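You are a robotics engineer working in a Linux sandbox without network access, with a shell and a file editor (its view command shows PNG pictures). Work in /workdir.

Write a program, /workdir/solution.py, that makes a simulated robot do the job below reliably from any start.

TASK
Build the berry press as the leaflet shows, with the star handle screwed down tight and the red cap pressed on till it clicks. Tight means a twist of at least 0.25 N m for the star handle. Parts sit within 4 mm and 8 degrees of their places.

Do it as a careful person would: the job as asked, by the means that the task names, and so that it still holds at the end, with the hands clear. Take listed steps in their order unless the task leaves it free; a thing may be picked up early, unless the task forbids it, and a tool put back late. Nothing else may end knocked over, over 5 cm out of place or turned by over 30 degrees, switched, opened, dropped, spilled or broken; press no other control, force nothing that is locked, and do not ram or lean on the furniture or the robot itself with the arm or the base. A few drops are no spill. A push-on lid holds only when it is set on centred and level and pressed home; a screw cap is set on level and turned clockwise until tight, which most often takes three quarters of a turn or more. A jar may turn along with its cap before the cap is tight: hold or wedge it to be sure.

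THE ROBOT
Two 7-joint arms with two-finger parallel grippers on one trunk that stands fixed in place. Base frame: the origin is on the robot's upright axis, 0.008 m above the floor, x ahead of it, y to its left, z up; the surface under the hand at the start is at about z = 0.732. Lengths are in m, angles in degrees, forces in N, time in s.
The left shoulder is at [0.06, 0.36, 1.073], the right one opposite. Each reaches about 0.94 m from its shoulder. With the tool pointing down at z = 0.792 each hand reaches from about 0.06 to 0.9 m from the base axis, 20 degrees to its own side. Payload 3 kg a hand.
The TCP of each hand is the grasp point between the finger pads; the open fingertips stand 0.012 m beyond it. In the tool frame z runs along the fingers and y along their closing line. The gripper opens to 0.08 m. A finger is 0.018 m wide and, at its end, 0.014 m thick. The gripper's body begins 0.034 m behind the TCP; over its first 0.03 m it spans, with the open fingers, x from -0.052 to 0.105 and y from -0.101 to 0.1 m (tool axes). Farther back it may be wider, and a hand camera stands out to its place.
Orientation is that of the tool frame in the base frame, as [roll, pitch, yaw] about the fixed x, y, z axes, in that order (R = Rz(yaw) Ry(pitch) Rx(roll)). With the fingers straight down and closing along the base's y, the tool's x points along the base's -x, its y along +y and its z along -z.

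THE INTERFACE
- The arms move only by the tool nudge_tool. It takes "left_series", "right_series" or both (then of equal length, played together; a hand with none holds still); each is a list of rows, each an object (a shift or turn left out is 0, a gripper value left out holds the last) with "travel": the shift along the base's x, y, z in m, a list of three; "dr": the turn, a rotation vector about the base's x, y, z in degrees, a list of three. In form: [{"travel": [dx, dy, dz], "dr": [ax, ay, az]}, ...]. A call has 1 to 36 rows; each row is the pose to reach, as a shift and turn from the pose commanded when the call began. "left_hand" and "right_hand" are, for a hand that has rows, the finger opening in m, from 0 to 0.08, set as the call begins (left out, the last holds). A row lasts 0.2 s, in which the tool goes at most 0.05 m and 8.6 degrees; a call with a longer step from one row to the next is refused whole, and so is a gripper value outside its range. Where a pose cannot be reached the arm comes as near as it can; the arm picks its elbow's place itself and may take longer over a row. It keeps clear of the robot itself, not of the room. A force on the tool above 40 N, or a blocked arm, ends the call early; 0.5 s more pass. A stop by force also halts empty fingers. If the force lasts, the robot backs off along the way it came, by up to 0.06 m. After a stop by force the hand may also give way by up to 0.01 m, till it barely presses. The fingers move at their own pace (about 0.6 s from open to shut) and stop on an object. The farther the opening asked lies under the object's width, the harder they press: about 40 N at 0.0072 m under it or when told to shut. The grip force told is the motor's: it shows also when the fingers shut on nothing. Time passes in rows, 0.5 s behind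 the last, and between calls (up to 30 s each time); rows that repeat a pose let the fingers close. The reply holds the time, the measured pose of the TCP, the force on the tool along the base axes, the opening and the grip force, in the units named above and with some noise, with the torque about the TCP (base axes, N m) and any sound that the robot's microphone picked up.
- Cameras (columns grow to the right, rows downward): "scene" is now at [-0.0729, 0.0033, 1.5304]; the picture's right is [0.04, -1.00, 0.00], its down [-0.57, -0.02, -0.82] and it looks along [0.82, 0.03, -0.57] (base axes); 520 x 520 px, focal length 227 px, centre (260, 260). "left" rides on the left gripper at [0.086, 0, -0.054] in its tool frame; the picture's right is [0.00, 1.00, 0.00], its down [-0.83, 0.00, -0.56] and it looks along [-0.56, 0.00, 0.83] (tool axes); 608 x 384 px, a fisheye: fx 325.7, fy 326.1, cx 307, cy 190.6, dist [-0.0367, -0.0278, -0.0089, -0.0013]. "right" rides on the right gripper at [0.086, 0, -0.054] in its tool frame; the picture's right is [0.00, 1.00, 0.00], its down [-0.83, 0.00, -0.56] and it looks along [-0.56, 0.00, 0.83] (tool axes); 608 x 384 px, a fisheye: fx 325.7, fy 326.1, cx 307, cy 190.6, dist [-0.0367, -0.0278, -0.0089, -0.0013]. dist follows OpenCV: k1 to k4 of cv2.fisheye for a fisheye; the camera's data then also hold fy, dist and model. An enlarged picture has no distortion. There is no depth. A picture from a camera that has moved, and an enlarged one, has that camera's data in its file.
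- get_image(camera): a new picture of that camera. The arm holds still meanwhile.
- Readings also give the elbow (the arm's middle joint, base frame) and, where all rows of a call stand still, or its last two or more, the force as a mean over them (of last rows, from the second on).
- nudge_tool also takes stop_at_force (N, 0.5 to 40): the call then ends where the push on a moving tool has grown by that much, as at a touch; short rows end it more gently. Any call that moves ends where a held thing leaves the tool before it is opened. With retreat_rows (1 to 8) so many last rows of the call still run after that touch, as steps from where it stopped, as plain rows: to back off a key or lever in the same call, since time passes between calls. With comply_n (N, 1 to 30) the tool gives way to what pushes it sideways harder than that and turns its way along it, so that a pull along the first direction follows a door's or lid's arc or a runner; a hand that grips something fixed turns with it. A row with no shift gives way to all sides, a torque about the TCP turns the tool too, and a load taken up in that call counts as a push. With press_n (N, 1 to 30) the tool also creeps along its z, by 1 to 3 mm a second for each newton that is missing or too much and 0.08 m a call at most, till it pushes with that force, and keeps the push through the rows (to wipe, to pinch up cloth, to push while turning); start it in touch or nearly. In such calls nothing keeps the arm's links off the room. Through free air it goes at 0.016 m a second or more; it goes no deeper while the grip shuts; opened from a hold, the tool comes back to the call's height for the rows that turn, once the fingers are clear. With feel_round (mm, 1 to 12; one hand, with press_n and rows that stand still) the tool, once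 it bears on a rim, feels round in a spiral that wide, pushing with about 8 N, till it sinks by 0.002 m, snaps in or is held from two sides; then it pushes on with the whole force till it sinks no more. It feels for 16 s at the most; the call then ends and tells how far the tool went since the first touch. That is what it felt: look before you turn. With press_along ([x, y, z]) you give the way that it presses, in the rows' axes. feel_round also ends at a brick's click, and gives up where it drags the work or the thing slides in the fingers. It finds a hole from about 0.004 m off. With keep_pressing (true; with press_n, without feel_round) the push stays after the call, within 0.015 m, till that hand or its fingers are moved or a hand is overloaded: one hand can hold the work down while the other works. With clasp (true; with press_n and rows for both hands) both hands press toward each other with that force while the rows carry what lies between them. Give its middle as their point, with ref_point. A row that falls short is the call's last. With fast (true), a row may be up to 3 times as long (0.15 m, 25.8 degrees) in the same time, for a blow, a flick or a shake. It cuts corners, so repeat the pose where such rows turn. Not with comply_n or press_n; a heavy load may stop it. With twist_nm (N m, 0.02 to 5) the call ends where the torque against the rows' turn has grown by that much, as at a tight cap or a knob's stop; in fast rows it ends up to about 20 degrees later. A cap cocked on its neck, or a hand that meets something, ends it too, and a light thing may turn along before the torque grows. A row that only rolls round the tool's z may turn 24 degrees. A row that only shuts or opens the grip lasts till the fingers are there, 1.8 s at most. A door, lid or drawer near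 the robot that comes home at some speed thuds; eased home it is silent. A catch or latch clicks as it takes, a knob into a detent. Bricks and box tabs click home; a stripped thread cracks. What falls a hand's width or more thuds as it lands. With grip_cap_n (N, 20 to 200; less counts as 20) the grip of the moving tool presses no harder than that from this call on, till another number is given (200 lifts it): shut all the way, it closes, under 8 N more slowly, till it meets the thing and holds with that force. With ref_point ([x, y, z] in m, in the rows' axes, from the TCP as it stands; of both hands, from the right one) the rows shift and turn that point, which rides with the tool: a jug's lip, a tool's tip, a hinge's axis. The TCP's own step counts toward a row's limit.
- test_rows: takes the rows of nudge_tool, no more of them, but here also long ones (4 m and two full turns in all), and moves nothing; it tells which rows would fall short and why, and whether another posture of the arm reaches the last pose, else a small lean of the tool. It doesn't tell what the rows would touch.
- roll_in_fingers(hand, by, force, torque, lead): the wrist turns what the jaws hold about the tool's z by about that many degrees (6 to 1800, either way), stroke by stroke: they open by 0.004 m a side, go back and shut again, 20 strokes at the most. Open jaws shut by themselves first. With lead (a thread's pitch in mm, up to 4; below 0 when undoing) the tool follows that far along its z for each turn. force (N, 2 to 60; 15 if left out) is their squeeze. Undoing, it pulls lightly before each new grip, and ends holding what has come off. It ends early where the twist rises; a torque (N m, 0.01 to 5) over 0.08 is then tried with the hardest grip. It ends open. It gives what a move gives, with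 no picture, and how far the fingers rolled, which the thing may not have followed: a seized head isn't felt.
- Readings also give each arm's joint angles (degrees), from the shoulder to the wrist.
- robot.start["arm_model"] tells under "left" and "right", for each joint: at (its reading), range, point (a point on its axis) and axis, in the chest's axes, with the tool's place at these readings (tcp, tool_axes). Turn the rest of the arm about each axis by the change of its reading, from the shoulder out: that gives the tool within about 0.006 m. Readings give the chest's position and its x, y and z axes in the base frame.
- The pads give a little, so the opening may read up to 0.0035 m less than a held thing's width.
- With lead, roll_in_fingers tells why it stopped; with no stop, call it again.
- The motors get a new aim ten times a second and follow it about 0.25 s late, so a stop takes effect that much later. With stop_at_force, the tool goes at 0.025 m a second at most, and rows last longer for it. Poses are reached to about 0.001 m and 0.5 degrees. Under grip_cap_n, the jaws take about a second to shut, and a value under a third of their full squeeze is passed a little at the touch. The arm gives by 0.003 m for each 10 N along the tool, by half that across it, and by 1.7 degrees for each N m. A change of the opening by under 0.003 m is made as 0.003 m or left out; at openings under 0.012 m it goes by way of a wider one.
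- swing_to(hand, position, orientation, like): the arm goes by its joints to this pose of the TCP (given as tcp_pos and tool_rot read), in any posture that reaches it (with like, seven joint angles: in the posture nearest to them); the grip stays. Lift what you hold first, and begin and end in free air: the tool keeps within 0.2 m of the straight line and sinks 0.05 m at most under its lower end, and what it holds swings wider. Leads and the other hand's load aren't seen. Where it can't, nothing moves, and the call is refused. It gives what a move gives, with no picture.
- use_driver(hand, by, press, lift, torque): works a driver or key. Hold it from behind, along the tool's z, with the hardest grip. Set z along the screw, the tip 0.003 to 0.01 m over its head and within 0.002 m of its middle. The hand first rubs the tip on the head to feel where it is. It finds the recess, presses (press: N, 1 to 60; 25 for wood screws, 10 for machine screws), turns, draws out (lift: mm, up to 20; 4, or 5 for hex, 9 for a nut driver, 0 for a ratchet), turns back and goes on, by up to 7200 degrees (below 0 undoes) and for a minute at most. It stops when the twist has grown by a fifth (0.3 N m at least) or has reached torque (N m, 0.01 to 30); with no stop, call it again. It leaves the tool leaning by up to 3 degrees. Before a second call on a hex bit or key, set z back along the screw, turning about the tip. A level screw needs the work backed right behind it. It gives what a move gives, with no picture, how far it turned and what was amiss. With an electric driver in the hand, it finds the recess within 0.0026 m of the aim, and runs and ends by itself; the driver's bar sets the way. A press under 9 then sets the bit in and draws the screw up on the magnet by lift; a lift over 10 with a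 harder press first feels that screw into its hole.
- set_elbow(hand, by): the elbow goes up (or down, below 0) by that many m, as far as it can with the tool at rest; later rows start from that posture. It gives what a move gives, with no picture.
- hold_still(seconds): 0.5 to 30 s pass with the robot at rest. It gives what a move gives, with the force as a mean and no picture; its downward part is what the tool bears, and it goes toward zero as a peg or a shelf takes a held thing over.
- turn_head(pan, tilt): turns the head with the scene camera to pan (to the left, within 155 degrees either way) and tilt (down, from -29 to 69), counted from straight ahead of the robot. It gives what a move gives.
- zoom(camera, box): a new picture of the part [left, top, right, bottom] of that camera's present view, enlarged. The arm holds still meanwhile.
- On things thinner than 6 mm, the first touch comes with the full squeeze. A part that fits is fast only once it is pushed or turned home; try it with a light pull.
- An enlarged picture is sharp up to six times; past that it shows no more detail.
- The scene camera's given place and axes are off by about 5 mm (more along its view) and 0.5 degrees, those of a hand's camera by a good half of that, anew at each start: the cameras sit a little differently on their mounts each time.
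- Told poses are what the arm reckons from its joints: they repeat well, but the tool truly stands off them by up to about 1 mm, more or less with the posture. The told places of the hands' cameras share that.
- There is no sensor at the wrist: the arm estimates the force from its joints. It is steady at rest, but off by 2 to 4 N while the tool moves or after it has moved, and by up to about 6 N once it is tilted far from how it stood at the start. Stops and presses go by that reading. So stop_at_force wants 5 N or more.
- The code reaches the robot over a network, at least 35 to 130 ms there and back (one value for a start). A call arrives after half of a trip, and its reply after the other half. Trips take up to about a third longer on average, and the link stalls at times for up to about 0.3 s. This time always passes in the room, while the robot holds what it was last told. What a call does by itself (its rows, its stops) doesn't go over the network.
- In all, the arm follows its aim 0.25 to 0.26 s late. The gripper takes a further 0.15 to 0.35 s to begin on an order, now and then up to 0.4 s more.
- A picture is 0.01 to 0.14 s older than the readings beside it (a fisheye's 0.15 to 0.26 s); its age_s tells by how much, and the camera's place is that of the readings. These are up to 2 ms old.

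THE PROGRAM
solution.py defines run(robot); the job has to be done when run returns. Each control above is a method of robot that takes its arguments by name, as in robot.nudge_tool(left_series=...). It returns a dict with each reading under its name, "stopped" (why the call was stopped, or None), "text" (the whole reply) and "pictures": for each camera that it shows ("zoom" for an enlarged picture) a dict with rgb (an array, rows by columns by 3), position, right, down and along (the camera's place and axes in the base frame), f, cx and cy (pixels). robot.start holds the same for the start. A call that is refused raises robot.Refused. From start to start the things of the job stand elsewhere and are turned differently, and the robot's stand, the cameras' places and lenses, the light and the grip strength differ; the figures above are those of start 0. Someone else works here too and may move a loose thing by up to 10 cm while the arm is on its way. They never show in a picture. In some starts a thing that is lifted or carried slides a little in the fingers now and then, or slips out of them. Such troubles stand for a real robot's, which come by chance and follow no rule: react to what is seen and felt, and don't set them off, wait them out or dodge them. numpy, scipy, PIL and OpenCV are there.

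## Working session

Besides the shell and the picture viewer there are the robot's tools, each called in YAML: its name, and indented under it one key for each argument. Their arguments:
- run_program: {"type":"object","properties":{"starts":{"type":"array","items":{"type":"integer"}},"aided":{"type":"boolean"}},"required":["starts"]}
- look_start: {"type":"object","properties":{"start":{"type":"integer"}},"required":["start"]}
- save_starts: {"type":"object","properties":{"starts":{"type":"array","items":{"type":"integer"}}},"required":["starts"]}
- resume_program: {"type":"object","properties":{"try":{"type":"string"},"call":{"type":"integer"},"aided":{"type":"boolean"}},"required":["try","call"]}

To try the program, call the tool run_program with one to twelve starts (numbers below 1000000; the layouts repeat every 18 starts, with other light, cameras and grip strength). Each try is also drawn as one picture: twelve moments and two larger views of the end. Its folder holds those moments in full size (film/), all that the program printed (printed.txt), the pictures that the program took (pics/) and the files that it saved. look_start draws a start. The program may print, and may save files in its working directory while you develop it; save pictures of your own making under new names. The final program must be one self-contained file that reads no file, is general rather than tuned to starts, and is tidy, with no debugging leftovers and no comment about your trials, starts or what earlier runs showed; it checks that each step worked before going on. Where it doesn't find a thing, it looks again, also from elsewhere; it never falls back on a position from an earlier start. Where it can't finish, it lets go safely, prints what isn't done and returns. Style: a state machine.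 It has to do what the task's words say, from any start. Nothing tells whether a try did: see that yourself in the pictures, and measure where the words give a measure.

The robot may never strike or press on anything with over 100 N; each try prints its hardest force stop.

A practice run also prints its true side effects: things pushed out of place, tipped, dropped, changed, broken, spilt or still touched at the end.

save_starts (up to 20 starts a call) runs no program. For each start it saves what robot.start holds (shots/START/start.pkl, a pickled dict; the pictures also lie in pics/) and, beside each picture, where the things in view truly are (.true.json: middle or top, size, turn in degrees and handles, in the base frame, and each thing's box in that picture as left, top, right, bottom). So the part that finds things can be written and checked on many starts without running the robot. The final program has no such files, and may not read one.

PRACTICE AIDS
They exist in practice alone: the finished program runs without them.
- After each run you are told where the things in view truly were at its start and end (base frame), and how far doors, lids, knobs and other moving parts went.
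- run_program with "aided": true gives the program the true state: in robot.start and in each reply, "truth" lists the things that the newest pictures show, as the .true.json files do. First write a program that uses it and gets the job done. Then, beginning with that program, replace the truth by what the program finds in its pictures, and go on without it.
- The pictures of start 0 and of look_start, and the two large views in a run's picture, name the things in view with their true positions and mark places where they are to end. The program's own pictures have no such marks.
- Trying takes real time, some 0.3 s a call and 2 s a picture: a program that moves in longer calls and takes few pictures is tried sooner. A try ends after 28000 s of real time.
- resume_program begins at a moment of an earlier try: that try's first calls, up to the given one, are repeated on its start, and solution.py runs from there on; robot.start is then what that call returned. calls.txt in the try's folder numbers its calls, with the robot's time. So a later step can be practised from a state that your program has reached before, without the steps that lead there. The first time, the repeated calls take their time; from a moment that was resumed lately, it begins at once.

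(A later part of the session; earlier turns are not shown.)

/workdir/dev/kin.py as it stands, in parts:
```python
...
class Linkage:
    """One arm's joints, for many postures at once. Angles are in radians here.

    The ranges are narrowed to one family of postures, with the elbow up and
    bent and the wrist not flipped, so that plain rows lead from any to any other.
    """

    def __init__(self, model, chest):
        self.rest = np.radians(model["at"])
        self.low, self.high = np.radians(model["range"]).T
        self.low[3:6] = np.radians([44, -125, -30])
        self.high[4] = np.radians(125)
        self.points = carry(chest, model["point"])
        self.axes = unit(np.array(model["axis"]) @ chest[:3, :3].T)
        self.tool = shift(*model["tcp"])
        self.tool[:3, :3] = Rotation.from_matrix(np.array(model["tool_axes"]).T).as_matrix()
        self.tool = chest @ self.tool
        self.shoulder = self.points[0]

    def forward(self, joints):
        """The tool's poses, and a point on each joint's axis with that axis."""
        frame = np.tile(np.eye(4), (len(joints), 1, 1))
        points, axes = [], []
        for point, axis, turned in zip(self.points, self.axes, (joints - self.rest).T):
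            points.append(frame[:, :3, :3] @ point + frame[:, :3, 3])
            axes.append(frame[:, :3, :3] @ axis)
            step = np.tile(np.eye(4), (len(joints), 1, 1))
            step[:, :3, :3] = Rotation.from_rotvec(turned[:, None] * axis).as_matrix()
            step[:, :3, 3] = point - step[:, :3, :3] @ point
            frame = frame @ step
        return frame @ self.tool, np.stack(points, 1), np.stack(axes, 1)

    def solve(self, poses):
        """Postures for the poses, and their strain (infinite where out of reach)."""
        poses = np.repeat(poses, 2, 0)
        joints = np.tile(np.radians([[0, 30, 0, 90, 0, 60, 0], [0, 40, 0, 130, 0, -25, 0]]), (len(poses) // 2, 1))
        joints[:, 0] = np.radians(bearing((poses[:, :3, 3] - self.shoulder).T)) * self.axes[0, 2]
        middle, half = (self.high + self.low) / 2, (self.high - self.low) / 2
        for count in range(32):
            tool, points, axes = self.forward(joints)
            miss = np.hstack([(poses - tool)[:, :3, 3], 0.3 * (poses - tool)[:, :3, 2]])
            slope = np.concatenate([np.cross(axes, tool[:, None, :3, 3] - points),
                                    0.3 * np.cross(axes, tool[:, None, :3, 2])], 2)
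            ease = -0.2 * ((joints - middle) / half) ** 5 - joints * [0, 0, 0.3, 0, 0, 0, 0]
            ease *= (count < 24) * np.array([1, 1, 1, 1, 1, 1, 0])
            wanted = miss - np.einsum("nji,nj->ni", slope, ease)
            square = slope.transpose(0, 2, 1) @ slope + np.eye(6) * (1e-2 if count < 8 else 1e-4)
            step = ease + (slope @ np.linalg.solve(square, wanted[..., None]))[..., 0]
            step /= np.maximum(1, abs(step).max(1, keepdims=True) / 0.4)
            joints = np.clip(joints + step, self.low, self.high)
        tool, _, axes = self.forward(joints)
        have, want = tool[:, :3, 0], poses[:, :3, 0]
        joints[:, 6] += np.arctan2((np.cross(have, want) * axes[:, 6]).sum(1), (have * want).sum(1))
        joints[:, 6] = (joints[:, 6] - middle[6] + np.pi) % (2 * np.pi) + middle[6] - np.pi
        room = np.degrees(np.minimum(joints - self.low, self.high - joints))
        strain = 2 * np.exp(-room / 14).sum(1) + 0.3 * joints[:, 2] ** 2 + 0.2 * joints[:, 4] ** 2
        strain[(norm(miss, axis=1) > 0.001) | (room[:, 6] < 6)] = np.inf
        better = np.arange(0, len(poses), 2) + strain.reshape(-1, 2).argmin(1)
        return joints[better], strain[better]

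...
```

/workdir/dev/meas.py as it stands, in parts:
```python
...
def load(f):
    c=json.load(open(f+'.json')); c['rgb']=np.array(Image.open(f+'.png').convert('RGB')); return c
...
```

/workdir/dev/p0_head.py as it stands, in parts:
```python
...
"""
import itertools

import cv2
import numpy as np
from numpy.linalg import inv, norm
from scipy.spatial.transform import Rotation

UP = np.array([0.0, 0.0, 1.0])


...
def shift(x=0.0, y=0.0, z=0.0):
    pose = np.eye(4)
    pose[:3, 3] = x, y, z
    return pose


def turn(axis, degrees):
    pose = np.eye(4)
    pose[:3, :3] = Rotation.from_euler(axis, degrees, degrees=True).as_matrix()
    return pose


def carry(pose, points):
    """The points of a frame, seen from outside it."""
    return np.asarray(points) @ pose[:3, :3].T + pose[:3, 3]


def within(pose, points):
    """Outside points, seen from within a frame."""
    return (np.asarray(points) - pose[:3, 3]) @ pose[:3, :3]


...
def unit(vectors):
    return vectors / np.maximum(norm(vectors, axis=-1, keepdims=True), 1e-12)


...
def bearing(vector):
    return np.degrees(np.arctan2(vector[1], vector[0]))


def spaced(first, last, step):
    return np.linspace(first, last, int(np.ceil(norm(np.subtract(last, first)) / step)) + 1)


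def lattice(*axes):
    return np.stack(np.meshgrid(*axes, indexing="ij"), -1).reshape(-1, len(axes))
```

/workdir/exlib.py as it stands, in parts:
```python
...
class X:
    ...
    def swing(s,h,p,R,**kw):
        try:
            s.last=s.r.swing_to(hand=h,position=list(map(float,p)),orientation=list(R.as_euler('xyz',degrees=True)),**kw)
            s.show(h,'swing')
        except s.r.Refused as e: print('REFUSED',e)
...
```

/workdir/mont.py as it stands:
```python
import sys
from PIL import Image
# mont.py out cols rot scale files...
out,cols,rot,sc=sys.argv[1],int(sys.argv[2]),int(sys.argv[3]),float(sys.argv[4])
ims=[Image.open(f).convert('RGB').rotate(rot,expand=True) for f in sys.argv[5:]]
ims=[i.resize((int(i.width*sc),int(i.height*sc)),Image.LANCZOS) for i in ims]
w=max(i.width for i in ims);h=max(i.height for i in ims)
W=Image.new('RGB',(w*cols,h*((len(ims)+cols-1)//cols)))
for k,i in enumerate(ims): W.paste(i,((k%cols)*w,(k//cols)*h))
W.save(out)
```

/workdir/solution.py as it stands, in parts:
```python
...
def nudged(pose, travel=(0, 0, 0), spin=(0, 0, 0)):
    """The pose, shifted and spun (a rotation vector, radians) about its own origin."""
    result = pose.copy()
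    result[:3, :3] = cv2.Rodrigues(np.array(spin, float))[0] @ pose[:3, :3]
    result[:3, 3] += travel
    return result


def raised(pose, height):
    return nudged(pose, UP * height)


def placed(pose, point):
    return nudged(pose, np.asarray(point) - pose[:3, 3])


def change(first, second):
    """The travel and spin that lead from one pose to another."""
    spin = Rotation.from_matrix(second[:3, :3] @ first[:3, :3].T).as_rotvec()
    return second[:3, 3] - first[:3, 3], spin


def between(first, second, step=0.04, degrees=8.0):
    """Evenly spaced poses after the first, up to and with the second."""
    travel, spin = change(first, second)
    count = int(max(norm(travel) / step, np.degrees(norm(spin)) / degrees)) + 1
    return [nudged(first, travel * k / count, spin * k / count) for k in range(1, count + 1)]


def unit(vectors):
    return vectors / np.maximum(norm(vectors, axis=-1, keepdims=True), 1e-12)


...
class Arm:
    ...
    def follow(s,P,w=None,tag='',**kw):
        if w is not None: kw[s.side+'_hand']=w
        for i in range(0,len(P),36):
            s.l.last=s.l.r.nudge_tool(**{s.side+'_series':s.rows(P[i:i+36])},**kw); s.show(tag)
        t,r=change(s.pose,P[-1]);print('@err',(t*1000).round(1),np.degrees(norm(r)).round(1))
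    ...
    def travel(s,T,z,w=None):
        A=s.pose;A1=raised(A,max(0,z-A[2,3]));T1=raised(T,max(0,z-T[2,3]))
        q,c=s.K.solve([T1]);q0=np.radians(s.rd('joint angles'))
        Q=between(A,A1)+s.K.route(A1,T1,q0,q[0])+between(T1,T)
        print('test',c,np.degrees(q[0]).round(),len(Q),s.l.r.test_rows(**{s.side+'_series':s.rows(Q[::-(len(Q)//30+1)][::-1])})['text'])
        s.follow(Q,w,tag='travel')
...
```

```bash
cd /workdir && mkdir -p src && cp dev/p0_head.py src/a_head.py && python - <<'E'
s=open('src/a_head.py').read()
s=s.replace('''import itertools

import cv2
import numpy as np
from numpy.linalg import inv, norm
from scipy.spatial.transform import Rotation

UP = np.array([0.0, 0.0, 1.0])
''','''from dataclasses import dataclass
from functools import cache
from itertools import combinations, product

import cv2
import numpy as np
from numpy.linalg import inv, norm
from scipy.spatial import ConvexHull
from scipy.spatial.distance import cdist
from scipy.spatial.transform import Rotation

MM = 0.001
UP = np.array([0.0, 0.0, 1.0])
''')
s=s.replace('''def carry(pose''','''def leaning(heading, lean):
    """A tool that points down and by `lean` towards the heading, its camera on that side."""
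    return turn("z", heading) @ turn("y", -lean) @ turn("x", 180)


def carry(pose''')
open('src/a_head.py','w').write(s)
E
cat > src/b_shapes.py <<'E'
# -------------------------------------------------------------------- shapes
# Shapes are given in mm. An edge is a row of a point and the edge's direction there.

def line(first, last, step):
    count = max(1, round(norm(last - first) / step))
    parts = (np.arange(count)[:, None] + 0.5) / count
    return np.hstack([first + parts * (last - first), np.tile(unit(last - first), (count, 1))])


def circle(centre, radius, step):
    around = np.linspace(0, 2 * np.pi, max(8, round(2 * np.pi * radius / step)), endpoint=False)
    outward = np.stack([np.cos(around), np.sin(around), 0 * around], 1)
    return np.hstack([centre + radius * outward, np.cross(UP, outward)])


def polar(radius, degrees, height=0.0):
    return np.array([radius * np.cos(np.radians(degrees)), radius * np.sin(np.radians(degrees)), height])


class Tube:
    """An upright round solid, with a bore or a narrower top if wanted."""

    def __init__(self, outer, bottom, top, bore=0, crown=None, at=(0, 0, 0)):
        sizes = MM * np.array([outer, bottom, top, bore, crown or outer])
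        self.outer, self.bottom, self.top, self.bore, self.crown = sizes
        self.at = MM * np.array(at)

    def radius(self, height):
        return self.outer + (self.crown - self.outer) * (height - self.bottom) / (self.top - self.bottom)

    def gap(self, points):
        x, y, z = (points - self.at).T
        out = np.hypot(x, y)
        wall = np.maximum(out - self.radius(z), self.bore - out if self.bore else -np.inf)
        return np.maximum(wall, np.maximum(self.bottom - z, z - self.top))

    def edges(self, eye, step):
        ends = self.bottom + 0.1 * MM, self.top - 0.1 * MM
        found = [circle(self.at + UP * z, radius, step)
                 for z in ends for radius in (self.radius(z), self.bore) if radius]
        eye = eye - self.at
        aside = np.degrees(np.arccos(np.clip(self.radius(eye[2]) / max(norm(eye[:2]), MM), -1, 1)))
        for side in (aside, -aside) if 0 < aside < 180 else ():
            found.append(line(*(self.at + polar(self.radius(z), bearing(eye) + side, z) for z in ends), step))
        return np.vstack(found)

    def skin(self, step):
        heights = spaced(self.bottom, self.top, 1.5 * step)
        return np.vstack([circle(self.at + UP * z, self.radius(z), step)[:, :3] for z in heights])


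class Block:
    """A convex solid, given by its corners."""

    def __init__(self, corners):
        corners = MM * np.vstack(corners)
        self.planes = np.unique(ConvexHull(corners).equations.round(7), axis=0)
        faces = abs(corners @ self.planes[:, :3].T + self.planes[:, 3]) < 1e-6
        self.lines = [(corners[a], corners[b]) for a, b in combinations(range(len(corners)), 2)
                      if (faces[a] & faces[b]).sum() > 1]

    def gap(self, points):
        return (self.planes[:, :3] @ points.T + self.planes[:, 3:]).max(0)

    def edges(self, eye, step):
        return np.vstack([line(*ends, step) for ends in self.lines])

    def skin(self, step):
        return np.vstack([spaced(*ends, step) for ends in self.lines])


def box(xs, ys, zs):
    return Block(lattice(xs, ys, zs))


class Shape:
    """Solids joined into one, and marks: further straight edges on their surface."""

    def __init__(self, *solids, marks=()):
        self.solids, self.marks = solids, MM * np.array(marks)
        self.skin = np.vstack([solid.skin(4 * MM) for solid in solids])
        self.low, self.high = self.skin.min(0), self.skin.max(0)
        self.size = norm(self.high - self.low)

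    def gap(self, points, most=0.03):
        """How far the points lie outside the shape at least, counted up to `most`."""
        gaps = np.full(len(points), most)
        near = ((points > self.low - most) & (points < self.high + most)).all(1)
        if near.any():
            gaps[near] = np.min([solid.gap(points[near]) for solid in self.solids], 0, initial=most)
        return gaps

    def hides(self, points, eye):
        """Which of the points the shape hides from an eye."""
        rays = unit(eye - points) + 1e-12
        walls = (np.stack([self.low - MM, self.high + MM])[:, None] - points) / rays
        first, last = walls.min(0).max(1), np.minimum(walls.max(0).min(1), norm(eye - points, axis=1))
        depths = np.r_[0, MM, np.arange(2.5 * MM, self.size, 2.5 * MM)] + np.maximum(first, 0)[:, None]
        which, step = np.nonzero(depths < last[:, None])
        inside = self.gap(points[which] + rays[which] * depths[which, step, None]) < -0.05 * MM
        return np.bincount(which[inside], minlength=len(points)) > 0

    def outline(self, eye, step):
        """The edges that an eye sees of the shape."""
        edges = np.vstack([solid.edges(eye, step) for solid in self.solids]
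                          + [line(*ends, step) for ends in self.marks])
        return edges[~self.hides(edges[:, :3], eye)]


@cache
def hand_shape(opening):
    """The gripper with its camera and wrist, in the tool frame, for an opening in whole mm."""
    fingers = []
    for side in (1, -1):
        def across(*offsets):
            return side * (opening / 2 + np.array(offsets))
        fingers += [box((-9, 9), across(0, 14), (-7, 12)),
                    Block([lattice((-9, 9), across(5, 15), [-7]), lattice((-11, 11), across(9, 26), (-20, -34))])]
    return Shape(*fingers,
                 box((-20, 20), (-103, 103), (-100, -34)),
                 box((-52, 0), (-18, 18), (-80, -40)),
                 box((74, 110), (-20, 20), (-87, -53)),
                 Block([lattice([26], (-8, 8), (-100, -88)), lattice([80], (-8, 8), (-80, -68))]),
                 Tube(34, -100, -45, crown=20), Tube(46, -135, -100), Tube(60, -290, -135))


E
cat > src/e_kin.py <<'E'
# ---------------------------------------------------------------- kinematics

class Linkage:
    """One arm's joints, for many postures at once. Angles are in radians here.

    The ranges are narrowed to postures with the elbow well bent and the wrist not flipped.
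    """

    SEEDS = np.radians([[0, 30, 0, 90, 0, 60, 0], [0, 40, 0, 130, 0, -25, 0]])

    def __init__(self, model, chest):
        self.rest = np.radians(model["at"])
        self.low, self.high = np.radians(model["range"]).T
        self.low[3:6] = np.radians([44, -125, -30])
        self.high[4] = np.radians(125)
        self.points = carry(chest, model["point"])
        self.axes = unit(np.array(model["axis"]) @ chest[:3, :3].T)
        self.tool = shift(*model["tcp"])
        self.tool[:3, :3] = Rotation.from_matrix(np.array(model["tool_axes"]).T).as_matrix()
        self.tool = chest @ self.tool
        self.shoulder = self.points[0]

    def forward(self, joints):
        """The tool's poses, and a point on each joint's axis with that axis."""
        frame = np.tile(np.eye(4), (len(joints), 1, 1))
        points, axes = [], []
        for point, axis, turned in zip(self.points, self.axes, (joints - self.rest).T):
            points.append(frame[:, :3, :3] @ point + frame[:, :3, 3])
            axes.append(frame[:, :3, :3] @ axis)
            step = np.tile(np.eye(4), (len(joints), 1, 1))
            step[:, :3, :3] = Rotation.from_rotvec(turned[:, None] * axis).as_matrix()
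            step[:, :3, 3] = point - step[:, :3, :3] @ point
            frame = frame @ step
        return frame @ self.tool, np.stack(points, 1), np.stack(axes, 1)

    def solve(self, poses, near=None):
        """Postures for the poses, and their strain (infinite where out of reach)."""
        seeds = self.SEEDS if near is None else near[None]
        joints = np.tile(seeds, (len(poses), 1))
        poses = np.repeat(poses, len(seeds), 0)
        if near is None:
            joints[:, 0] = np.radians(bearing((poses[:, :3, 3] - self.shoulder).T)) * self.axes[0, 2]
        middle, half = (self.high + self.low) / 2, (self.high - self.low) / 2
        for count in range(32):
            tool, points, axes = self.forward(joints)
            miss = np.hstack([(poses - tool)[:, :3, 3], 0.3 * (poses - tool)[:, :3, 2]])
            slope = np.concatenate([np.cross(axes, tool[:, None, :3, 3] - points),
                                    0.3 * np.cross(axes, tool[:, None, :3, 2])], 2)
            ease = -0.2 * ((joints - middle) / half) ** 5 - joints * [0, 0, 0.3, 0, 0, 0, 0]
            ease *= (count < 24) * np.array([1, 1, 1, 1, 1, 1, 0])
            wanted = miss - np.einsum("nji,nj->ni", slope, ease)
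            square = slope.transpose(0, 2, 1) @ slope + np.eye(6) * (1e-2 if count < 8 else 1e-4)
            step = ease + (slope @ np.linalg.solve(square, wanted[..., None]))[..., 0]
            step /= np.maximum(1, abs(step).max(1, keepdims=True) / 0.4)
            joints = np.clip(joints + step, self.low, self.high)
        tool, _, axes = self.forward(joints)
        have, want = tool[:, :3, 0], poses[:, :3, 0]
        joints[:, 6] += np.arctan2((np.cross(have, want) * axes[:, 6]).sum(1), (have * want).sum(1))
        joints[:, 6] = (joints[:, 6] - middle[6] + np.pi) % (2 * np.pi) + middle[6] - np.pi
        room = np.degrees(np.minimum(joints - self.low, self.high - joints))
        strain = 2 * np.exp(-room / 14).sum(1) + 0.3 * joints[:, 2] ** 2 + 0.2 * joints[:, 4] ** 2
        strain[(norm(miss, axis=1) > MM) | (room[:, 6] < 6)] = np.inf
        better = np.arange(0, len(poses), len(seeds)) + strain.reshape(-1, len(seeds)).argmin(1)
        return joints[better], strain[better]

    def forearm(self, joints):
        """The centres of balls of FOREARM_RADIUS that cover the forearm in one posture."""
        _, (points,), (axes,) = self.forward(joints[None])
        back = unit(points[3] - points[5])
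        return points[5] + lattice((0, 0.07, 0.14, 0.21), (-0.05, 0.05)) @ np.stack([back, axes[5]])


E
python - <<'E'
exec(open('/workdir/src/a_head.py').read())
DOWN=turn('y',180)
def tilt(h,t,flip=180): return turn('z',h)@turn('y',-t)@DOWN@turn('z',flip)
print(abs(tilt(20,43)-leaning(20,43)).max())
import json,glob,pickle
for s in (0,1,2,3,4,5,20,40):
    d=pickle.load(open(f'/workdir/shots/{s}/start.pkl','rb'))
    for h in('left','right'):
        c=d['pictures'][h];T=shift(*d[h+'_tcp_pos'])@turn('xyz',d[h+'_tool_rot'])
        print(s,h,within(T,c['position']).round(4),(np.array(c['along'])@T[:3,:3]).round(3),c['f'],c['fy'],c['cx'],c['cy'],c['dist'],c['rgb'].shape)
    print(d['pictures']['scene']['f'],d['head pan, tilt'])
print(d.keys())
E
```

```text
1.6653345369377348e-16
0 left [ 0.0866 -0.0008 -0.0547] [-0.563  0.     0.827] 325.7 326.1 307.0 190.6 [-0.0367 -0.0278 -0.0089 -0.0013] (384, 608, 3)
0 right [ 0.0857  0.0011 -0.0531] [-0.562 -0.     0.827] 325.7 326.1 307.0 190.6 [-0.0367 -0.0278 -0.0089 -0.0013] (384, 608, 3)
227.3 [2.1, 34.6]
1 left [ 0.0865 -0.0009 -0.0547] [-0.564 -0.     0.826] 325.7 326.1 307.0 190.6 [-0.0367 -0.0278 -0.0089 -0.0013] (384, 608, 3)
1 right [ 0.0857  0.0008 -0.0525] [-0.564 -0.001  0.826] 325.7 326.1 307.0 190.6 [-0.0367 -0.0278 -0.0089 -0.0013] (384, 608, 3)
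232.5 [7.5, 33.9]
2 left [ 0.0869 -0.0009 -0.0548] [-0.561 -0.001  0.828] 325.7 326.1 307.0 190.6 [-0.0367 -0.0278 -0.0089 -0.0013] (384, 608, 3)
2 right [ 0.0857  0.0009 -0.0527] [-0.561 -0.002  0.828] 325.7 326.1 307.0 190.6 [-0.0367 -0.0278 -0.0089 -0.0013] (384, 608, 3)
196.8 [-1.8, 35.3]
3 left [ 0.0867 -0.0006 -0.055 ] [-0.564 -0.001  0.826] 325.7 326.1 307.0 190.6 [-0.0367 -0.0278 -0.0089 -0.0013] (384, 608, 3)
3 right [ 0.0858  0.0009 -0.0529] [-0.563 -0.001  0.826] 325.7 326.1 307.0 190.6 [-0.0367 -0.0278 -0.0089 -0.0013] (384, 608, 3)
237.4 [2.6, 38.6]
4 left [ 0.0866 -0.001  -0.0548] [-0.564  0.     0.826] 325.7 326.1 307.0 190.6 [-0.0367 -0.0278 -0.0089 -0.0013] (384, 608, 3)
4 right [ 0.0859  0.0009 -0.0526] [-0.564  0.001  0.826] 325.7 326.1 307.0 190.6 [-0.0367 -0.0278 -0.0089 -0.0013] (384, 608, 3)
205.1 [2.9, 30.1]
5 left [ 0.0865 -0.0004 -0.0549] [-0.562 -0.002  0.827] 325.7 326.1 307.0 190.6 [-0.0367 -0.0278 -0.0089 -0.0013] (384, 608, 3)
5 right [ 0.0859  0.0008 -0.0528] [-0.562 -0.002  0.827] 325.7 326.1 307.0 190.6 [-0.0367 -0.0278 -0.0089 -0.0013] (384, 608, 3)
212.2 [-10.2, 43.9]
20 left [ 0.0867 -0.0008 -0.055 ] [-0.562  0.001  0.827] 325.7 326.1 307.0 190.6 [-0.0367 -0.0278 -0.0089 -0.0013] (384, 608, 3)
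20 right [ 0.0859  0.0008 -0.0527] [-0.563  0.001  0.827] 325.7 326.1 307.0 190.6 [-0.0367 -0.0278 -0.0089 -0.0013] (384, 608, 3)
235.6 [-6.4, 41.8]
40 left [ 0.0866 -0.0009 -0.0547] [-0.562 -0.     0.827] 325.7 326.1 307.0 190.6 [-0.0367 -0.0278 -0.0089 -0.0013] (384, 608, 3)
40 right [ 0.0857  0.0008 -0.0528] [-0.563 -0.001  0.827] 325.7 326.1 307.0 190.6 [-0.0367 -0.0278 -0.0089 -0.0013] (384, 608, 3)
252.7 [-2.3, 42.2]
dict_keys(['stopped', 'text', 'time_s', 'left_tcp_pos', 'left_tool_rot', 'left_contact_force', 'left_torque', 'left_width', 'left_grip_force', 'left_joint angles', 'left_elbow', 'right_tcp_pos', 'right_tool_rot', 'right_contact_force', 'right_torque', 'right_width', 'right_grip_force', 'right_joint angles', 'right_elbow', 'chest position', 'chest axes', 'head pan, tilt', 'pictures', 'arm_model'])
```

```bash
cd /workdir && cat > src/c_parts.py <<'E'
# ------------------------------------------------------------------ the parts
# The pan's origin is the middle of its underside, that of every other part its centre.

def octagon_with_slots():
    ring = Block([polar(59.3, 22.5 + 45 * k, z) for k in range(8) for z in (12, 30)])
    slot = np.array([[41, -15, 30], [51, -15, 30], [51, 15, 30], [41, 15, 30]])
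    return ring, [carry(turn("z", 45 * k), slot[[side - 1, side]]) for k in range(8) for side in range(4)]


OCTAGON, SLOT_RIMS = octagon_with_slots()
PAN_SHAPE = Shape(
    Tube(83.8, 0, 24, bore=78.8), Tube(79.5, 1, 12), OCTAGON,
    Block([lattice((-12, 12), [-82], (8, 20)), lattice((-8, 8), [-108], (8, 20))]),
    *(Tube(4.2, 12, 66, at=polar(59.6, 22.5 + 90 * k)) for k in range(4)),
    Tube(5.7, 30, 141), Tube(4.2, 140, 168), Tube(4.2, 168, 170, crown=2.8), marks=SLOT_RIMS)
SHAPES = dict(
    pan=PAN_SHAPE,
    stave=Shape(Block([lattice((-4.5, 4.5), (-14.5, 14.5), (-41, 41)), lattice((-2, 2), (-12, 12), (-45, 45))])),
    hoop=Shape(Tube(58, -9, 9, bore=54.5)),
    plate=Shape(Tube(39, -18, -9), Tube(14, -9, 21, bore=7.2)),
    block=Shape(Tube(23, -22, 22, bore=7.5)),
    washer=Shape(Tube(15, -5, 5, bore=7.5)),
    handle=Shape(Tube(20.7, -12, 12, bore=6.7), *(Tube(6.5, -12, 12, at=polar(20.2, 60 * k)) for k in range(6))),
    cap=Shape(Tube(9, -10, 7, bore=5), Tube(9, 7, 10, crown=6)))

# The board's origin is the middle of its top, with x to the back and the rack on the left.
BOARD_THICKNESS = 0.009
RACK = lattice((-50, 50), 145 + 52 * np.arange(4))
RACK_SHAPE = Shape(*(box((x - 22, x + 22), (y - 10, y + 10), (0, 14)) for x, y in RACK))
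BENCH_SHAPE = Shape(
    box((-128, 128), (-390, 390), (-9, 0)),
    box((-700, 500), (-900, 900), (-400, -9)),
    Block([lattice((132, 400), (-560, 20), [-9]), lattice((225, 400), (-560, 20), [262])]))


@dataclass(eq=False)
class Thing:
    shape: Shape
    pose: np.ndarray = None

    @property
    def place(self):
        return self.pose[:3, 3]

    @property
    def skin(self):
        return carry(self.pose, self.shape.skin)

    def gap(self, points, most=0.03):
        return self.shape.gap(within(self.pose, points), most)

    def hides(self, points, eye):
        return self.shape.hides(within(self.pose, points), within(self.pose, eye))


E
cat > src/f_arm.py <<'E'
# ------------------------------------------------------------------- the arms

FOREARM_RADIUS = 0.06
WIDE_OPEN = 0.08
CAMERA_MOUNT = shift(0.086, 0, -0.054) @ turn("y", -34.2) @ turn("z", 90)


class Trouble(Exception):
    """A step did not work out."""


class Obstacles:
    """What an arm has to keep clear of."""

    def __init__(self, bench, things):
        self.bench, self.things = bench, things
        self.points = np.vstack([thing.skin for thing in things] + [bench.place])

    def gap(self, body):
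        """The least gap to a thing that moves."""
        return min(body.gap(self.points).min(), self.bench.gap(body.skin).min())

    def forearm_gap(self, balls):
        return min(cdist(balls, self.points).min(), self.bench.gap(balls, 0.1).min()) - FOREARM_RADIUS


class Link:
    """The robot and its latest readings."""

    def __init__(self, robot):
        self.robot, self.readings = robot, dict(robot.start)

    def call(self, control, **arguments):
        try:
            reply = getattr(self.robot, control)(**arguments)
        except self.robot.Refused as refusal:
            raise Trouble(f"{control} was refused: {refusal}") from refusal
        self.readings.update(reply)
        return reply


class Arm:
    def __init__(self, link, side):
        self.link, self.side = link, side
        chest = shift(*link.readings["chest position"])
        chest[:3, :3] = np.array(link.readings["chest axes"]).T
        self.linkage = Linkage(link.readings["arm_model"][side], chest)
        self.home = shift(0.42, 0.5 if side == "left" else -0.5, 1.07) @ leaning(180, 0)
        self.load = None  # what it holds, with its pose in the tool frame

    def reading(self, name):
        return np.array(self.link.readings[f"{self.side}_{name}"], float)

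    @property
    def pose(self):
        return shift(*self.reading("tcp_pos")) @ turn("xyz", self.reading("tool_rot"))

    @property
    def joints(self):
        return np.radians(self.reading("joint angles"))

    @property
    def opening(self):
        return float(self.reading("width"))

    def gap(self, obstacles, tool, joints, opening, load=None):
        """The room that the arm, and its load, would have in a pose."""
        gap = obstacles.gap(Thing(hand_shape(round(opening / MM)), tool))
        if gap > 0 and load:
            gap = min(gap, obstacles.gap(Thing(load.shape, tool @ load.pose)))
        if gap > 0:
            gap = min(gap, obstacles.forearm_gap(self.linkage.forearm(joints)))
        return gap

    def rows(self, poses):
        rows, spin, start = [], np.zeros(3), self.pose
        for pose in poses:
            travel, short = change(start, pose)
            spin = min(short, short - 2 * np.pi * unit(short), key=lambda way: norm(way - spin))
            rows.append({"travel": travel.tolist(), "dr": np.degrees(spin).tolist()})
        return {f"{self.side}_series": rows}

    def reaches(self, poses):
        some = poses[::-(len(poses) // 36 + 1)][::-1]
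        return "every row is in reach" in self.link.call("test_rows", **self.rows(some))["text"]

    def is_at(self, pose, slack=0.005):
        travel, spin = change(self.pose, pose)
        return norm(travel) + 0.05 * norm(spin) < slack

    def follow(self, poses, opening=None, **options):
        """Go through the poses, till something stops the arm. Gives the last reply."""
        if opening is not None:
            options[f"{self.side}_hand"] = float(np.clip(opening, 0, WIDE_OPEN))
        for first in range(0, len(poses), 30):
            stretch = poses[first:first + 30]
            reply = self.link.call("nudge_tool", **self.rows(stretch), **options)
            if reply["stopped"] or not self.is_at(stretch[-1]):
                break
        return reply

    def move(self, goal, opening=None, step=0.03, **options):
        """Go straight to a pose and settle there."""
        return self.follow(between(self.pose, goal, step) + [goal] * 2, opening, **options)

    def grip(self, opening):
        self.follow([self.pose] * 5, opening)

    def ways(self, goal, joints, obstacles, opening):
        """Paths up, across and down to a pose that keep clear of everything, the lowest first."""
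        start = self.pose
        for height in max(start[2, 3], goal[2, 3]) + np.arange(0, 0.3, 0.025):
            first, last = raised(start, height - start[2, 3]), raised(goal, height - goal[2, 3])
            (before,), _ = self.linkage.solve([first], self.joints)
            (after,), _ = self.linkage.solve([last], joints)
            postures = spaced(before, after, 0.1)
            tools = self.linkage.forward(postures)[0]
            straight = np.linspace(first[:3, 3], last[:3, 3], len(tools))
            for across in [placed(*pair) for pair in zip(tools, straight)], list(tools):
                if all(self.gap(obstacles, *state, opening, self.load) > 0.015 for state in zip(across, postures)):
                    yield through([start, first, *across[1:-1], last, goal])

    def travel(self, goal, joints, obstacles, opening=None):
        """Go to a pose, in a posture like the given one, over whatever is in between."""
        widest = max(self.opening, opening or 0)
        for way in islice(self.ways(goal, joints, obstacles, widest), 6):
            if self.reaches(way):
                stopped = self.follow(way + [goal] * 2, opening)["stopped"]
                break
        else:
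            stopped = self.swing(goal, joints, obstacles) or self.move(goal, opening)["stopped"]
        if stopped or not self.is_at(goal):
            raise Trouble(f"the {self.side} hand did not arrive: {stopped or 'it fell short'}")

    def swing(self, goal, joints, obstacles):
        """Change the posture, high above the work, and end above a pose."""
        height = obstacles.bench.place[2] + 0.36
        self.move(raised(self.pose, max(0, height - self.pose[2, 3])))
        above = raised(goal, max(0, height - goal[2, 3]))
        return self.link.call(
            "swing_to", hand=self.side, position=above[:3, 3].tolist(), like=np.degrees(joints).tolist(),
            orientation=Rotation.from_matrix(above[:3, :3]).as_euler("xyz", degrees=True).tolist())["stopped"]

    def go_home(self, obstacles):
        if not self.is_at(self.home):
            self.travel(self.home, self.linkage.solve([self.home])[0][0], obstacles)

    def go_look(self, target, distance, like, obstacles, aside=0):
        """Bring the camera to where it sees a point, turned much like a given pose.

        With `aside`, the point is seen that far to the left or right of the picture's middle.
        """
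        tools, costs = [], []
        turned = [like] + [leaning(*angles) for angles in product(range(0, 360, 30), (0, 20, 40, 60))]
        for tool, side in product(turned, {aside, -aside}):
            camera = tool @ CAMERA_MOUNT @ turn("y", side)
            eye = target - distance * camera[:3, 2]
            tools.append(nudged(tool, eye - camera[:3, 3]))
            hidden = any(thing.hides(target[None], eye)[0] for thing in obstacles.things)
            costs.append(norm(change(like, tool)[1]) * 2 + 5 * hidden)
        postures, strains = self.linkage.solve(np.array(tools))
        for index in np.argsort(costs + strains)[:np.isfinite(strains).sum()]:
            if self.gap(obstacles, tools[index], postures[index], WIDE_OPEN, self.load) > 0.02:
                return self.travel(tools[index], postures[index], obstacles, None if self.load else WIDE_OPEN)
        raise Trouble(f"the {self.side} hand finds no place to look from")


E
python - <<'E'
s=open('/workdir/src/a_head.py').read()
s=s.replace("combinations, product","combinations, islice, product")
a=s.index('def between(');b=s.index('def unit(')
s=s[:a]+'''def through(poses, step=0.04, degrees=7.5):
    """Evenly spaced poses along a path, after its first one."""
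    legs = [change(first, second) for first, second in zip(poses, poses[1:])]
    lengths = [max(norm(travel) / step, np.degrees(norm(spin)) / degrees, 1e-6) for travel, spin in legs]
    marks = np.cumsum([0] + lengths)
    path = []
    for done in np.interp(spaced(0, marks[-1], 1)[1:], marks, range(len(poses))):
        leg = min(int(done), len(legs) - 1)
        path.append(nudged(poses[leg], *np.multiply(legs[leg], done - leg)))
    return path


'''+s[b:]
open('/workdir/src/a_head.py','w').write(s)
s=open('/workdir/src/f_arm.py').read()
s=s.replace("between(self.pose, goal, step)","through([self.pose, goal], step)")
s=s.replace("yield through([start, first, *across[1:-1], last, goal])","yield through([start, first]) + through([first, *across[1:-1], last]) + through([last, goal])")
open('/workdir/src/f_arm.py','w').write(s)
E
cat > dev/collect.py <<'E'
import pickle,time
def run(robot):
    link=Link(robot);L,R=Arm(link,'left'),Arm(link,'right')
    orig=link.call;log=[]
    def call(c,**a):
        t=time.process_time();r=orig(c,**a)
        ex=[x for x in r['text'].split('\n') if not x.startswith(('left_','right_','chest','head','time_s')) and 'joints allow' not in x]
        if c not in('zoom','get_image'): print(round(t,1),r.get('time_s'),c,[len(v) for k,v in a.items() if 'series' in k],r['stopped'],ex)
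        return r
    link.call=call
    W={}
    def shot(tag,cam,box=None):
        r=call('get_image',camera=cam) if box is None else call('zoom',camera=cam,box=[int(b) for b in box])
        p=dict(next(iter(r['pictures'].values())));del p['rgb']
        log.append(dict(tag=tag,cam=cam,box=box,pic=p,truth=r.get('truth'),rd={k:v for k,v in r.items() if k not in('pictures','truth','text')}))
        for t in r.get('truth') or []:
            n=t['name'].split()[-1]
            if n in W and n!='pan' and norm(W[n].place-t['centre'])>.004:
                print('MOVED',n,W[n].place,t);W[n].pose=shift(*t['centre'])
    def hz(tag,A,p,half):
        x,y,z=within(A.pose@CAMERA_MOUNT,p);r=np.hypot(x,y);t=np.arctan2(r,z)
        u=np.clip(307+325*t*x/r,half,608-half);v=np.clip(190+325*t*y/r,half,384-half)
        shot(tag,A.side,[u-half,v-half,u+half,v+half])
    tr=robot.start['truth'];T={t['name'].split()[-1]:t for t in tr}
    z0=T['pan']['foot_top_z'][0]
    for n,t in T.items():
        if n in SHAPES and n!='stave': W[n]=Thing(SHAPES[n],shift(*t['centre'])@turn('z',t['yaw']))
    W['pan'].pose=shift(*T['pan']['centre'][:2],z0)@turn('z',T['pan']['yaw'])@shift(0,.012)
    st=[Thing(SHAPES['stave'],shift(*t['centre'])@turn('z',t['yaw'])) for t in tr if 'stave' in t['name']]
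    c=np.mean([s.place for s in st],0)
    B=shift(c[0],c[1],z0)@turn('z',(T['stave']['yaw']%180)-90)@shift(0,-.223)
    bench=Thing(BENCH_SHAPE,B);rack=Thing(RACK_SHAPE,B)
    ob=lambda:Obstacles(bench,[*W.values(),*st,rack])
    try:
        for A in(L,R):A.go_home(ob())
        shot('scene','scene');c=log[-1]['pic']
        P=lattice((.36,1.02),(-.66,.66),(.73,));P=np.vstack([P,[.9,0,.93]])-c['position']
        uv=np.c_[P@c['right'],P@c['down']]/(P@c['along'])[:,None]*c['f']+260
        n=np.minimum(np.ceil(np.ptp(uv,axis=0)/88),5).astype(int);lo=np.clip((uv.min(0)+uv.max(0))/2-44*n,0,520-88*n).astype(int)
        for j in range(n[1]):
            for i in range(n[0]): u,v=lo+[88*i,88*j];shot(f'tile {j} {i}','scene',[u,v,u+88,v+88])
        for A,names in((L,['stave','cap']),(R,['hoop','plate','block','washer','handle'])):
            shot('home',A.side)
            b=bearing(W['pan'].place-A.linkage.shoulder)
            for h,l in((-70,10),(0,55),(70,10)):
                A.go_look(W['pan'].place+UP*.06,.25,leaning(b+h,l),ob());shot('pan',A.side)
            A.go_look(carry(B,[-.03,.25 if A is L else -.27,0]),.3,leaning(0,34),ob());shot('over',A.side)
            for n in names:
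                if n!='stave' and n not in W: continue
                for aside,d in((30,.17),(0,.14)):
                    p=st[0].place+UP*.046 if n=='stave' else W[n].place+UP*(SHAPES[n].high[2]+.001)
                    A.go_look(p,d,leaning(bearing(p-A.linkage.shoulder),40),ob(),aside);shot(n,A.side)
                    if n in('stave','cap') and aside: hz(n+'z',A,p-UP*(.04 if n=='stave' else .01),90 if n=='stave' else 50)
            A.go_home(ob())
    except Trouble as e: print('TROUBLE',e)
    finally: pickle.dump(log,open('log.pkl','wb'))
    print(' '*2500)
E
cat src/a_head.py src/b_shapes.py src/c_parts.py src/e_kin.py src/f_arm.py dev/collect.py > solution.py; time python -c "
import solution as S
print({k:len(v.skin) for k,v in S.SHAPES.items()},len(S.hand_shape(30).skin))
import time,numpy as np
t=time.time();print(S.PAN_SHAPE.outline(np.array([.2,0,.3]),.003).shape,time.time()-t)"
```

```text
{'pan': 1927, 'stave': 200, 'hoop': 455, 'plate': 315, 'block': 324, 'washer': 72, 'handle': 465, 'cap': 79} 4584
(1067, 6) 0.06164193153381348
real	0m0.577s
user	0m0.587s
sys	0m0.076s
```

run_program:
  starts: [1,2]
  aided: true

```text
start 1: the program ran to its end; ended at 111 s after 94 calls; force stops 0; side effects: none; picture: runs/013_start1/film.png
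truly, at the start (base frame, m): berry press pan middle [0.739, 0.089, 0.831], turned -86.0 degrees; oak stave middle [0.785, 0.238, 0.791], turned -86.0 degrees; oak stave middle [0.781, 0.29, 0.791], turned -86.0 degrees; oak stave middle [0.777, 0.342, 0.791], turned -86.0 degrees; oak stave middle [0.773, 0.394, 0.791], turned -86.0 degrees; oak stave middle [0.685, 0.231, 0.791], turned -86.0 degrees; oak stave middle [0.681, 0.283, 0.791], turned -86.0 degrees; oak stave middle [0.677, 0.335, 0.791], turned -86.0 degrees; oak stave middle [0.673, 0.386, 0.791], turned -86.0 degrees; basket hoop middle [0.814, -0.085, 0.755], turned -86.0 degrees; pressing plate middle [0.87, -0.23, 0.767], turned -37.0 degrees; spacer block middle [0.657, -0.06, 0.768], turned 113.0 degrees; thrust washer middle [0.71, -0.187, 0.751], turned 30.0 degrees; star handle middle [0.635, -0.309, 0.749], turned 26.0 degrees; spindle cap middle [0.63, 0.346, 0.756], turned -91.0 degrees; press parts board middle [0.746, 0.09, 0.748], turned -86.0 degrees
truly, at the end (base frame, m): berry press pan middle [0.739, 0.089, 0.831], turned -86.0 degrees; oak stave middle [0.785, 0.238, 0.791], turned -86.0 degrees; oak stave middle [0.781, 0.29, 0.791], turned -86.0 degrees; oak stave middle [0.777, 0.342, 0.791], turned -86.0 degrees; oak stave middle [0.773, 0.394, 0.791], turned -86.0 degrees; oak stave middle [0.685, 0.231, 0.791], turned -86.0 degrees; oak stave middle [0.681, 0.283, 0.791], turned -86.0 degrees; oak stave middle [0.677, 0.335, 0.791], turned -86.0 degrees; oak stave middle [0.673, 0.386, 0.791], turned -86.0 degrees; basket hoop middle [0.814, -0.085, 0.755], turned -86.0 degrees; pressing plate middle [0.87, -0.23, 0.767], turned -37.0 degrees; spacer block middle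 [0.657, -0.06, 0.768], turned 113.0 degrees; thrust washer middle [0.71, -0.187, 0.751], turned 30.0 degrees; star handle middle [0.635, -0.309, 0.749], turned 26.0 degrees; spindle cap middle [0.63, 0.346, 0.756], turned -91.0 degrees

start 2: the program ran to its end; ended at 38 s after 38 calls; force stops 0; side effects: none; picture: runs/013_start2/film.png
truly, at the start (base frame, m): berry press pan middle [0.654, -0.01, 0.833], turned 174.0 degrees; oak stave middle [0.725, 0.129, 0.793], turned -96.0 degrees; oak stave middle [0.731, 0.181, 0.793], turned -96.0 degrees; oak stave middle [0.736, 0.232, 0.793], turned -96.0 degrees; oak stave middle [0.742, 0.284, 0.793], turned -96.0 degrees; oak stave middle [0.625, 0.14, 0.793], turned -96.0 degrees; oak stave middle [0.631, 0.192, 0.793], turned -96.0 degrees; oak stave middle [0.637, 0.243, 0.793], turned -96.0 degrees; oak stave middle [0.643, 0.295, 0.793], turned -96.0 degrees; basket hoop middle [0.703, -0.218, 0.757], turned -94.0 degrees; pressing plate middle [0.712, -0.403, 0.769], turned 155.0 degrees; spacer block middle [0.488, -0.309, 0.768], turned 148.0 degrees; thrust washer middle [0.598, -0.241, 0.753], turned 84.0 degrees; star handle middle [0.605, -0.324, 0.76], turned -87.0 degrees; spindle cap middle [0.688, 0.212, 0.758], turned 153.0 degrees; press parts board middle [0.659, -0.01, 0.75], turned -96.0 degrees
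truly, at the end (base frame, m): berry press pan middle [0.654, -0.01, 0.833], turned 174.0 degrees; oak stave middle [0.725, 0.129, 0.793], turned -96.0 degrees; oak stave middle [0.731, 0.181, 0.793], turned -96.0 degrees; oak stave middle [0.736, 0.232, 0.793], turned -96.0 degrees; oak stave middle [0.742, 0.284, 0.793], turned -96.0 degrees; oak stave middle [0.625, 0.14, 0.793], turned -96.0 degrees; oak stave middle [0.631, 0.192, 0.793], turned -96.0 degrees; oak stave middle [0.637, 0.243, 0.793], turned -96.0 degrees; oak stave middle [0.643, 0.295, 0.793], turned -96.0 degrees; basket hoop middle [0.703, -0.218, 0.757], turned -94.0 degrees; pressing plate middle [0.712, -0.403, 0.769], turned 155.0 degrees; spacer block middle [0.488, -0.309, 0.768], turned 148.0 degrees; thrust washer middle [0.598, -0.241, 0.753], turned 84.0 degrees; star handle middle [0.605, -0.324, 0.76], turned -87.0 degrees; spindle cap middle [0.688, 0.212, 0.758], turned 153.0 degrees; press parts board middle [0.659, -0.01, 0.75], turned -96.0 degrees
```

```bash
cd /workdir; ls -l --time-style=full-iso runs/013_start*/pics/000_scene.png runs/013_start*/printed.txt; grep -v 'every row' runs/013_start1/printed.txt | cut -c1-200 | head -60; tail -8 runs/013_start2/printed.txt | cut -c1-400; python mont.py a.png 5 0 0.6 $(ls runs/013_start1/pics/*_zoom.png | head -10)
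```

```text
-rw-r--r-- 1 agent agent 420643 1970-01-01 00:00:00.000000000 +0000 runs/013_start1/pics/000_scene.png
-rw-r--r-- 1 agent agent   4929 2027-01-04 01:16:31.350002166 +0000 runs/013_start1/printed.txt
-rw-r--r-- 1 agent agent 371559 1970-01-01 00:00:00.000000000 +0000 runs/013_start2/pics/000_scene.png
-rw-r--r-- 1 agent agent   3367 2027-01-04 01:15:37.033106993 +0000 runs/013_start2/printed.txt
0.5 2.7 nudge_tool [10] None []
0.6 6.2 nudge_tool [14] None []
0.8 12.0 nudge_tool [20] None []
1.0 18.9 nudge_tool [30] None []
1.0 21.7 nudge_tool [11] None []
1.1 24.9 nudge_tool [12] None []
1.2 28.2 nudge_tool [12] None []
1.5 30.7 nudge_tool [8] None []
1.6 33.1 nudge_tool [7] None []
1.8 36.1 nudge_tool [9] None []
2.0 38.4 nudge_tool [7] None []
2.1 45.2 nudge_tool [30] None []
2.1 46.8 nudge_tool [5] None []
2.2 53.1 nudge_tool [27] None []
2.3 56.5 nudge_tool [13] None []
2.4 63.4 nudge_tool [30] None []
2.4 67.1 nudge_tool [16] None []
2.6 74.1 nudge_tool [30] None []
2.6 77.1 nudge_tool [12] None []
2.8 80.1 nudge_tool [10] None []
2.9 82.4 nudge_tool [7] None []
3.1 84.5 nudge_tool [6] None []
3.3 86.8 nudge_tool [7] None []
3.4 90.3 nudge_tool [13] None []
3.6 92.5 nudge_tool [7] None []
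3.8 95.5 nudge_tool [10] None []
3.9 97.8 nudge_tool [7] None []
4.0 100.0 nudge_tool [7] None []
4.1 102.3 nudge_tool [7] None []
4.2 109.1 nudge_tool [30] None []
4.2 110.6 nudge_tool [5] None []
                                                                                                                                                                                                        
1.3 None test_rows [6] None ['every row is in reach']
1.3 31.7 nudge_tool [8] None []
1.4 None test_rows [7] None ['every row is in reach']
1.4 34.5 nudge_tool [9] None []
1.6 None test_rows [8] None ['every row is in reach']
1.6 37.4 nudge_tool [10] None []
TROUBLE the left hand finds no place to look from
                                                                                                                                                                                                                                                                                                                                                                                                                
```

View /workdir/a.png

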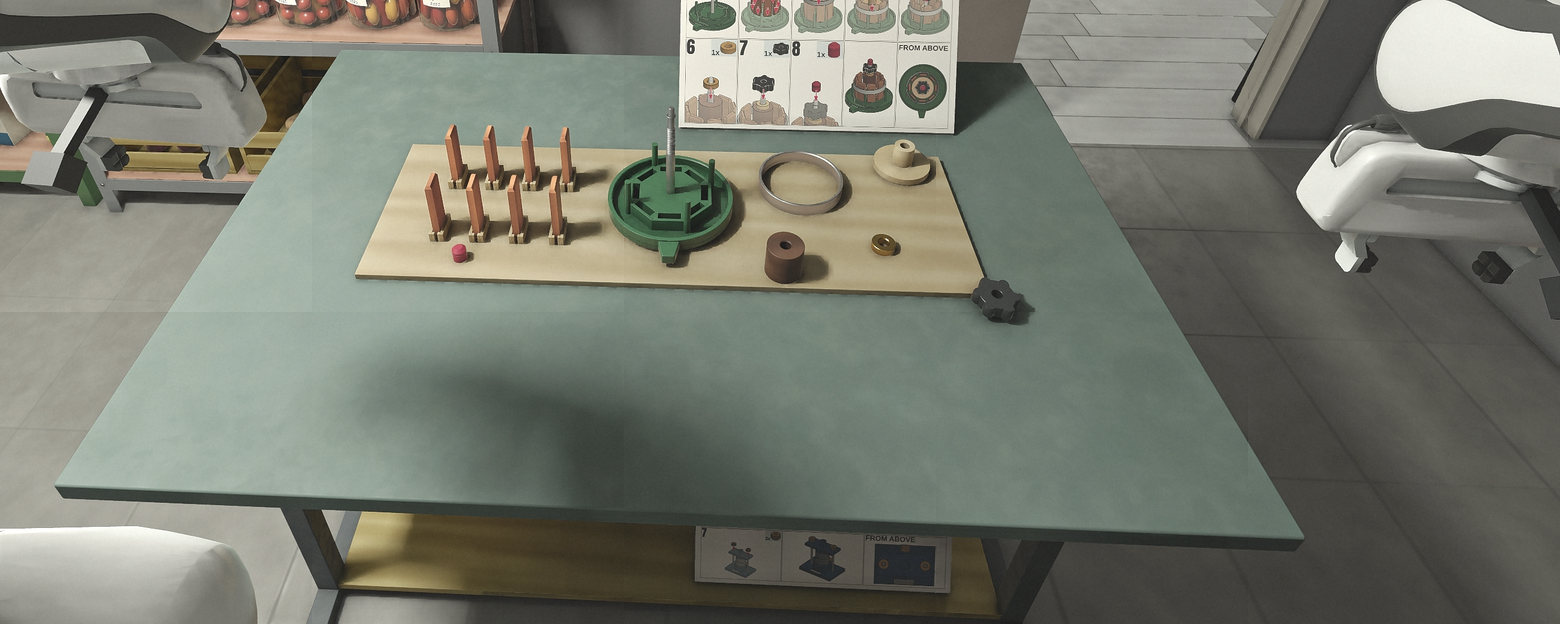

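```bash
cd /workdir && python - <<'E'
s=open('src/f_arm.py').read()
s=s.replace('''for tool, side in product(turned, {aside, -aside}):''','''for tool, side, farther in product(turned, {aside, -aside}, (0, 0.04, 0.09)):''')
s=s.replace("eye = target - distance * camera[:3, 2]","eye = target - (distance + farther) * camera[:3, 2]")
s=s.replace("costs.append(norm(change(like, tool)[1]) * 2 + 5 * hidden)","costs.append(2 * norm(change(like, tool)[1]) + 10 * farther + 5 * hidden)")
open('src/f_arm.py','w').write(s)
E
cat src/a_head.py src/b_shapes.py src/c_parts.py src/e_kin.py src/f_arm.py dev/collect.py > solution.py; python mont.py a.png 4 180 0.63 $(ls runs/013_start1/pics/*.png | tail -n +15|head -16)
```

```text
(no output)
```

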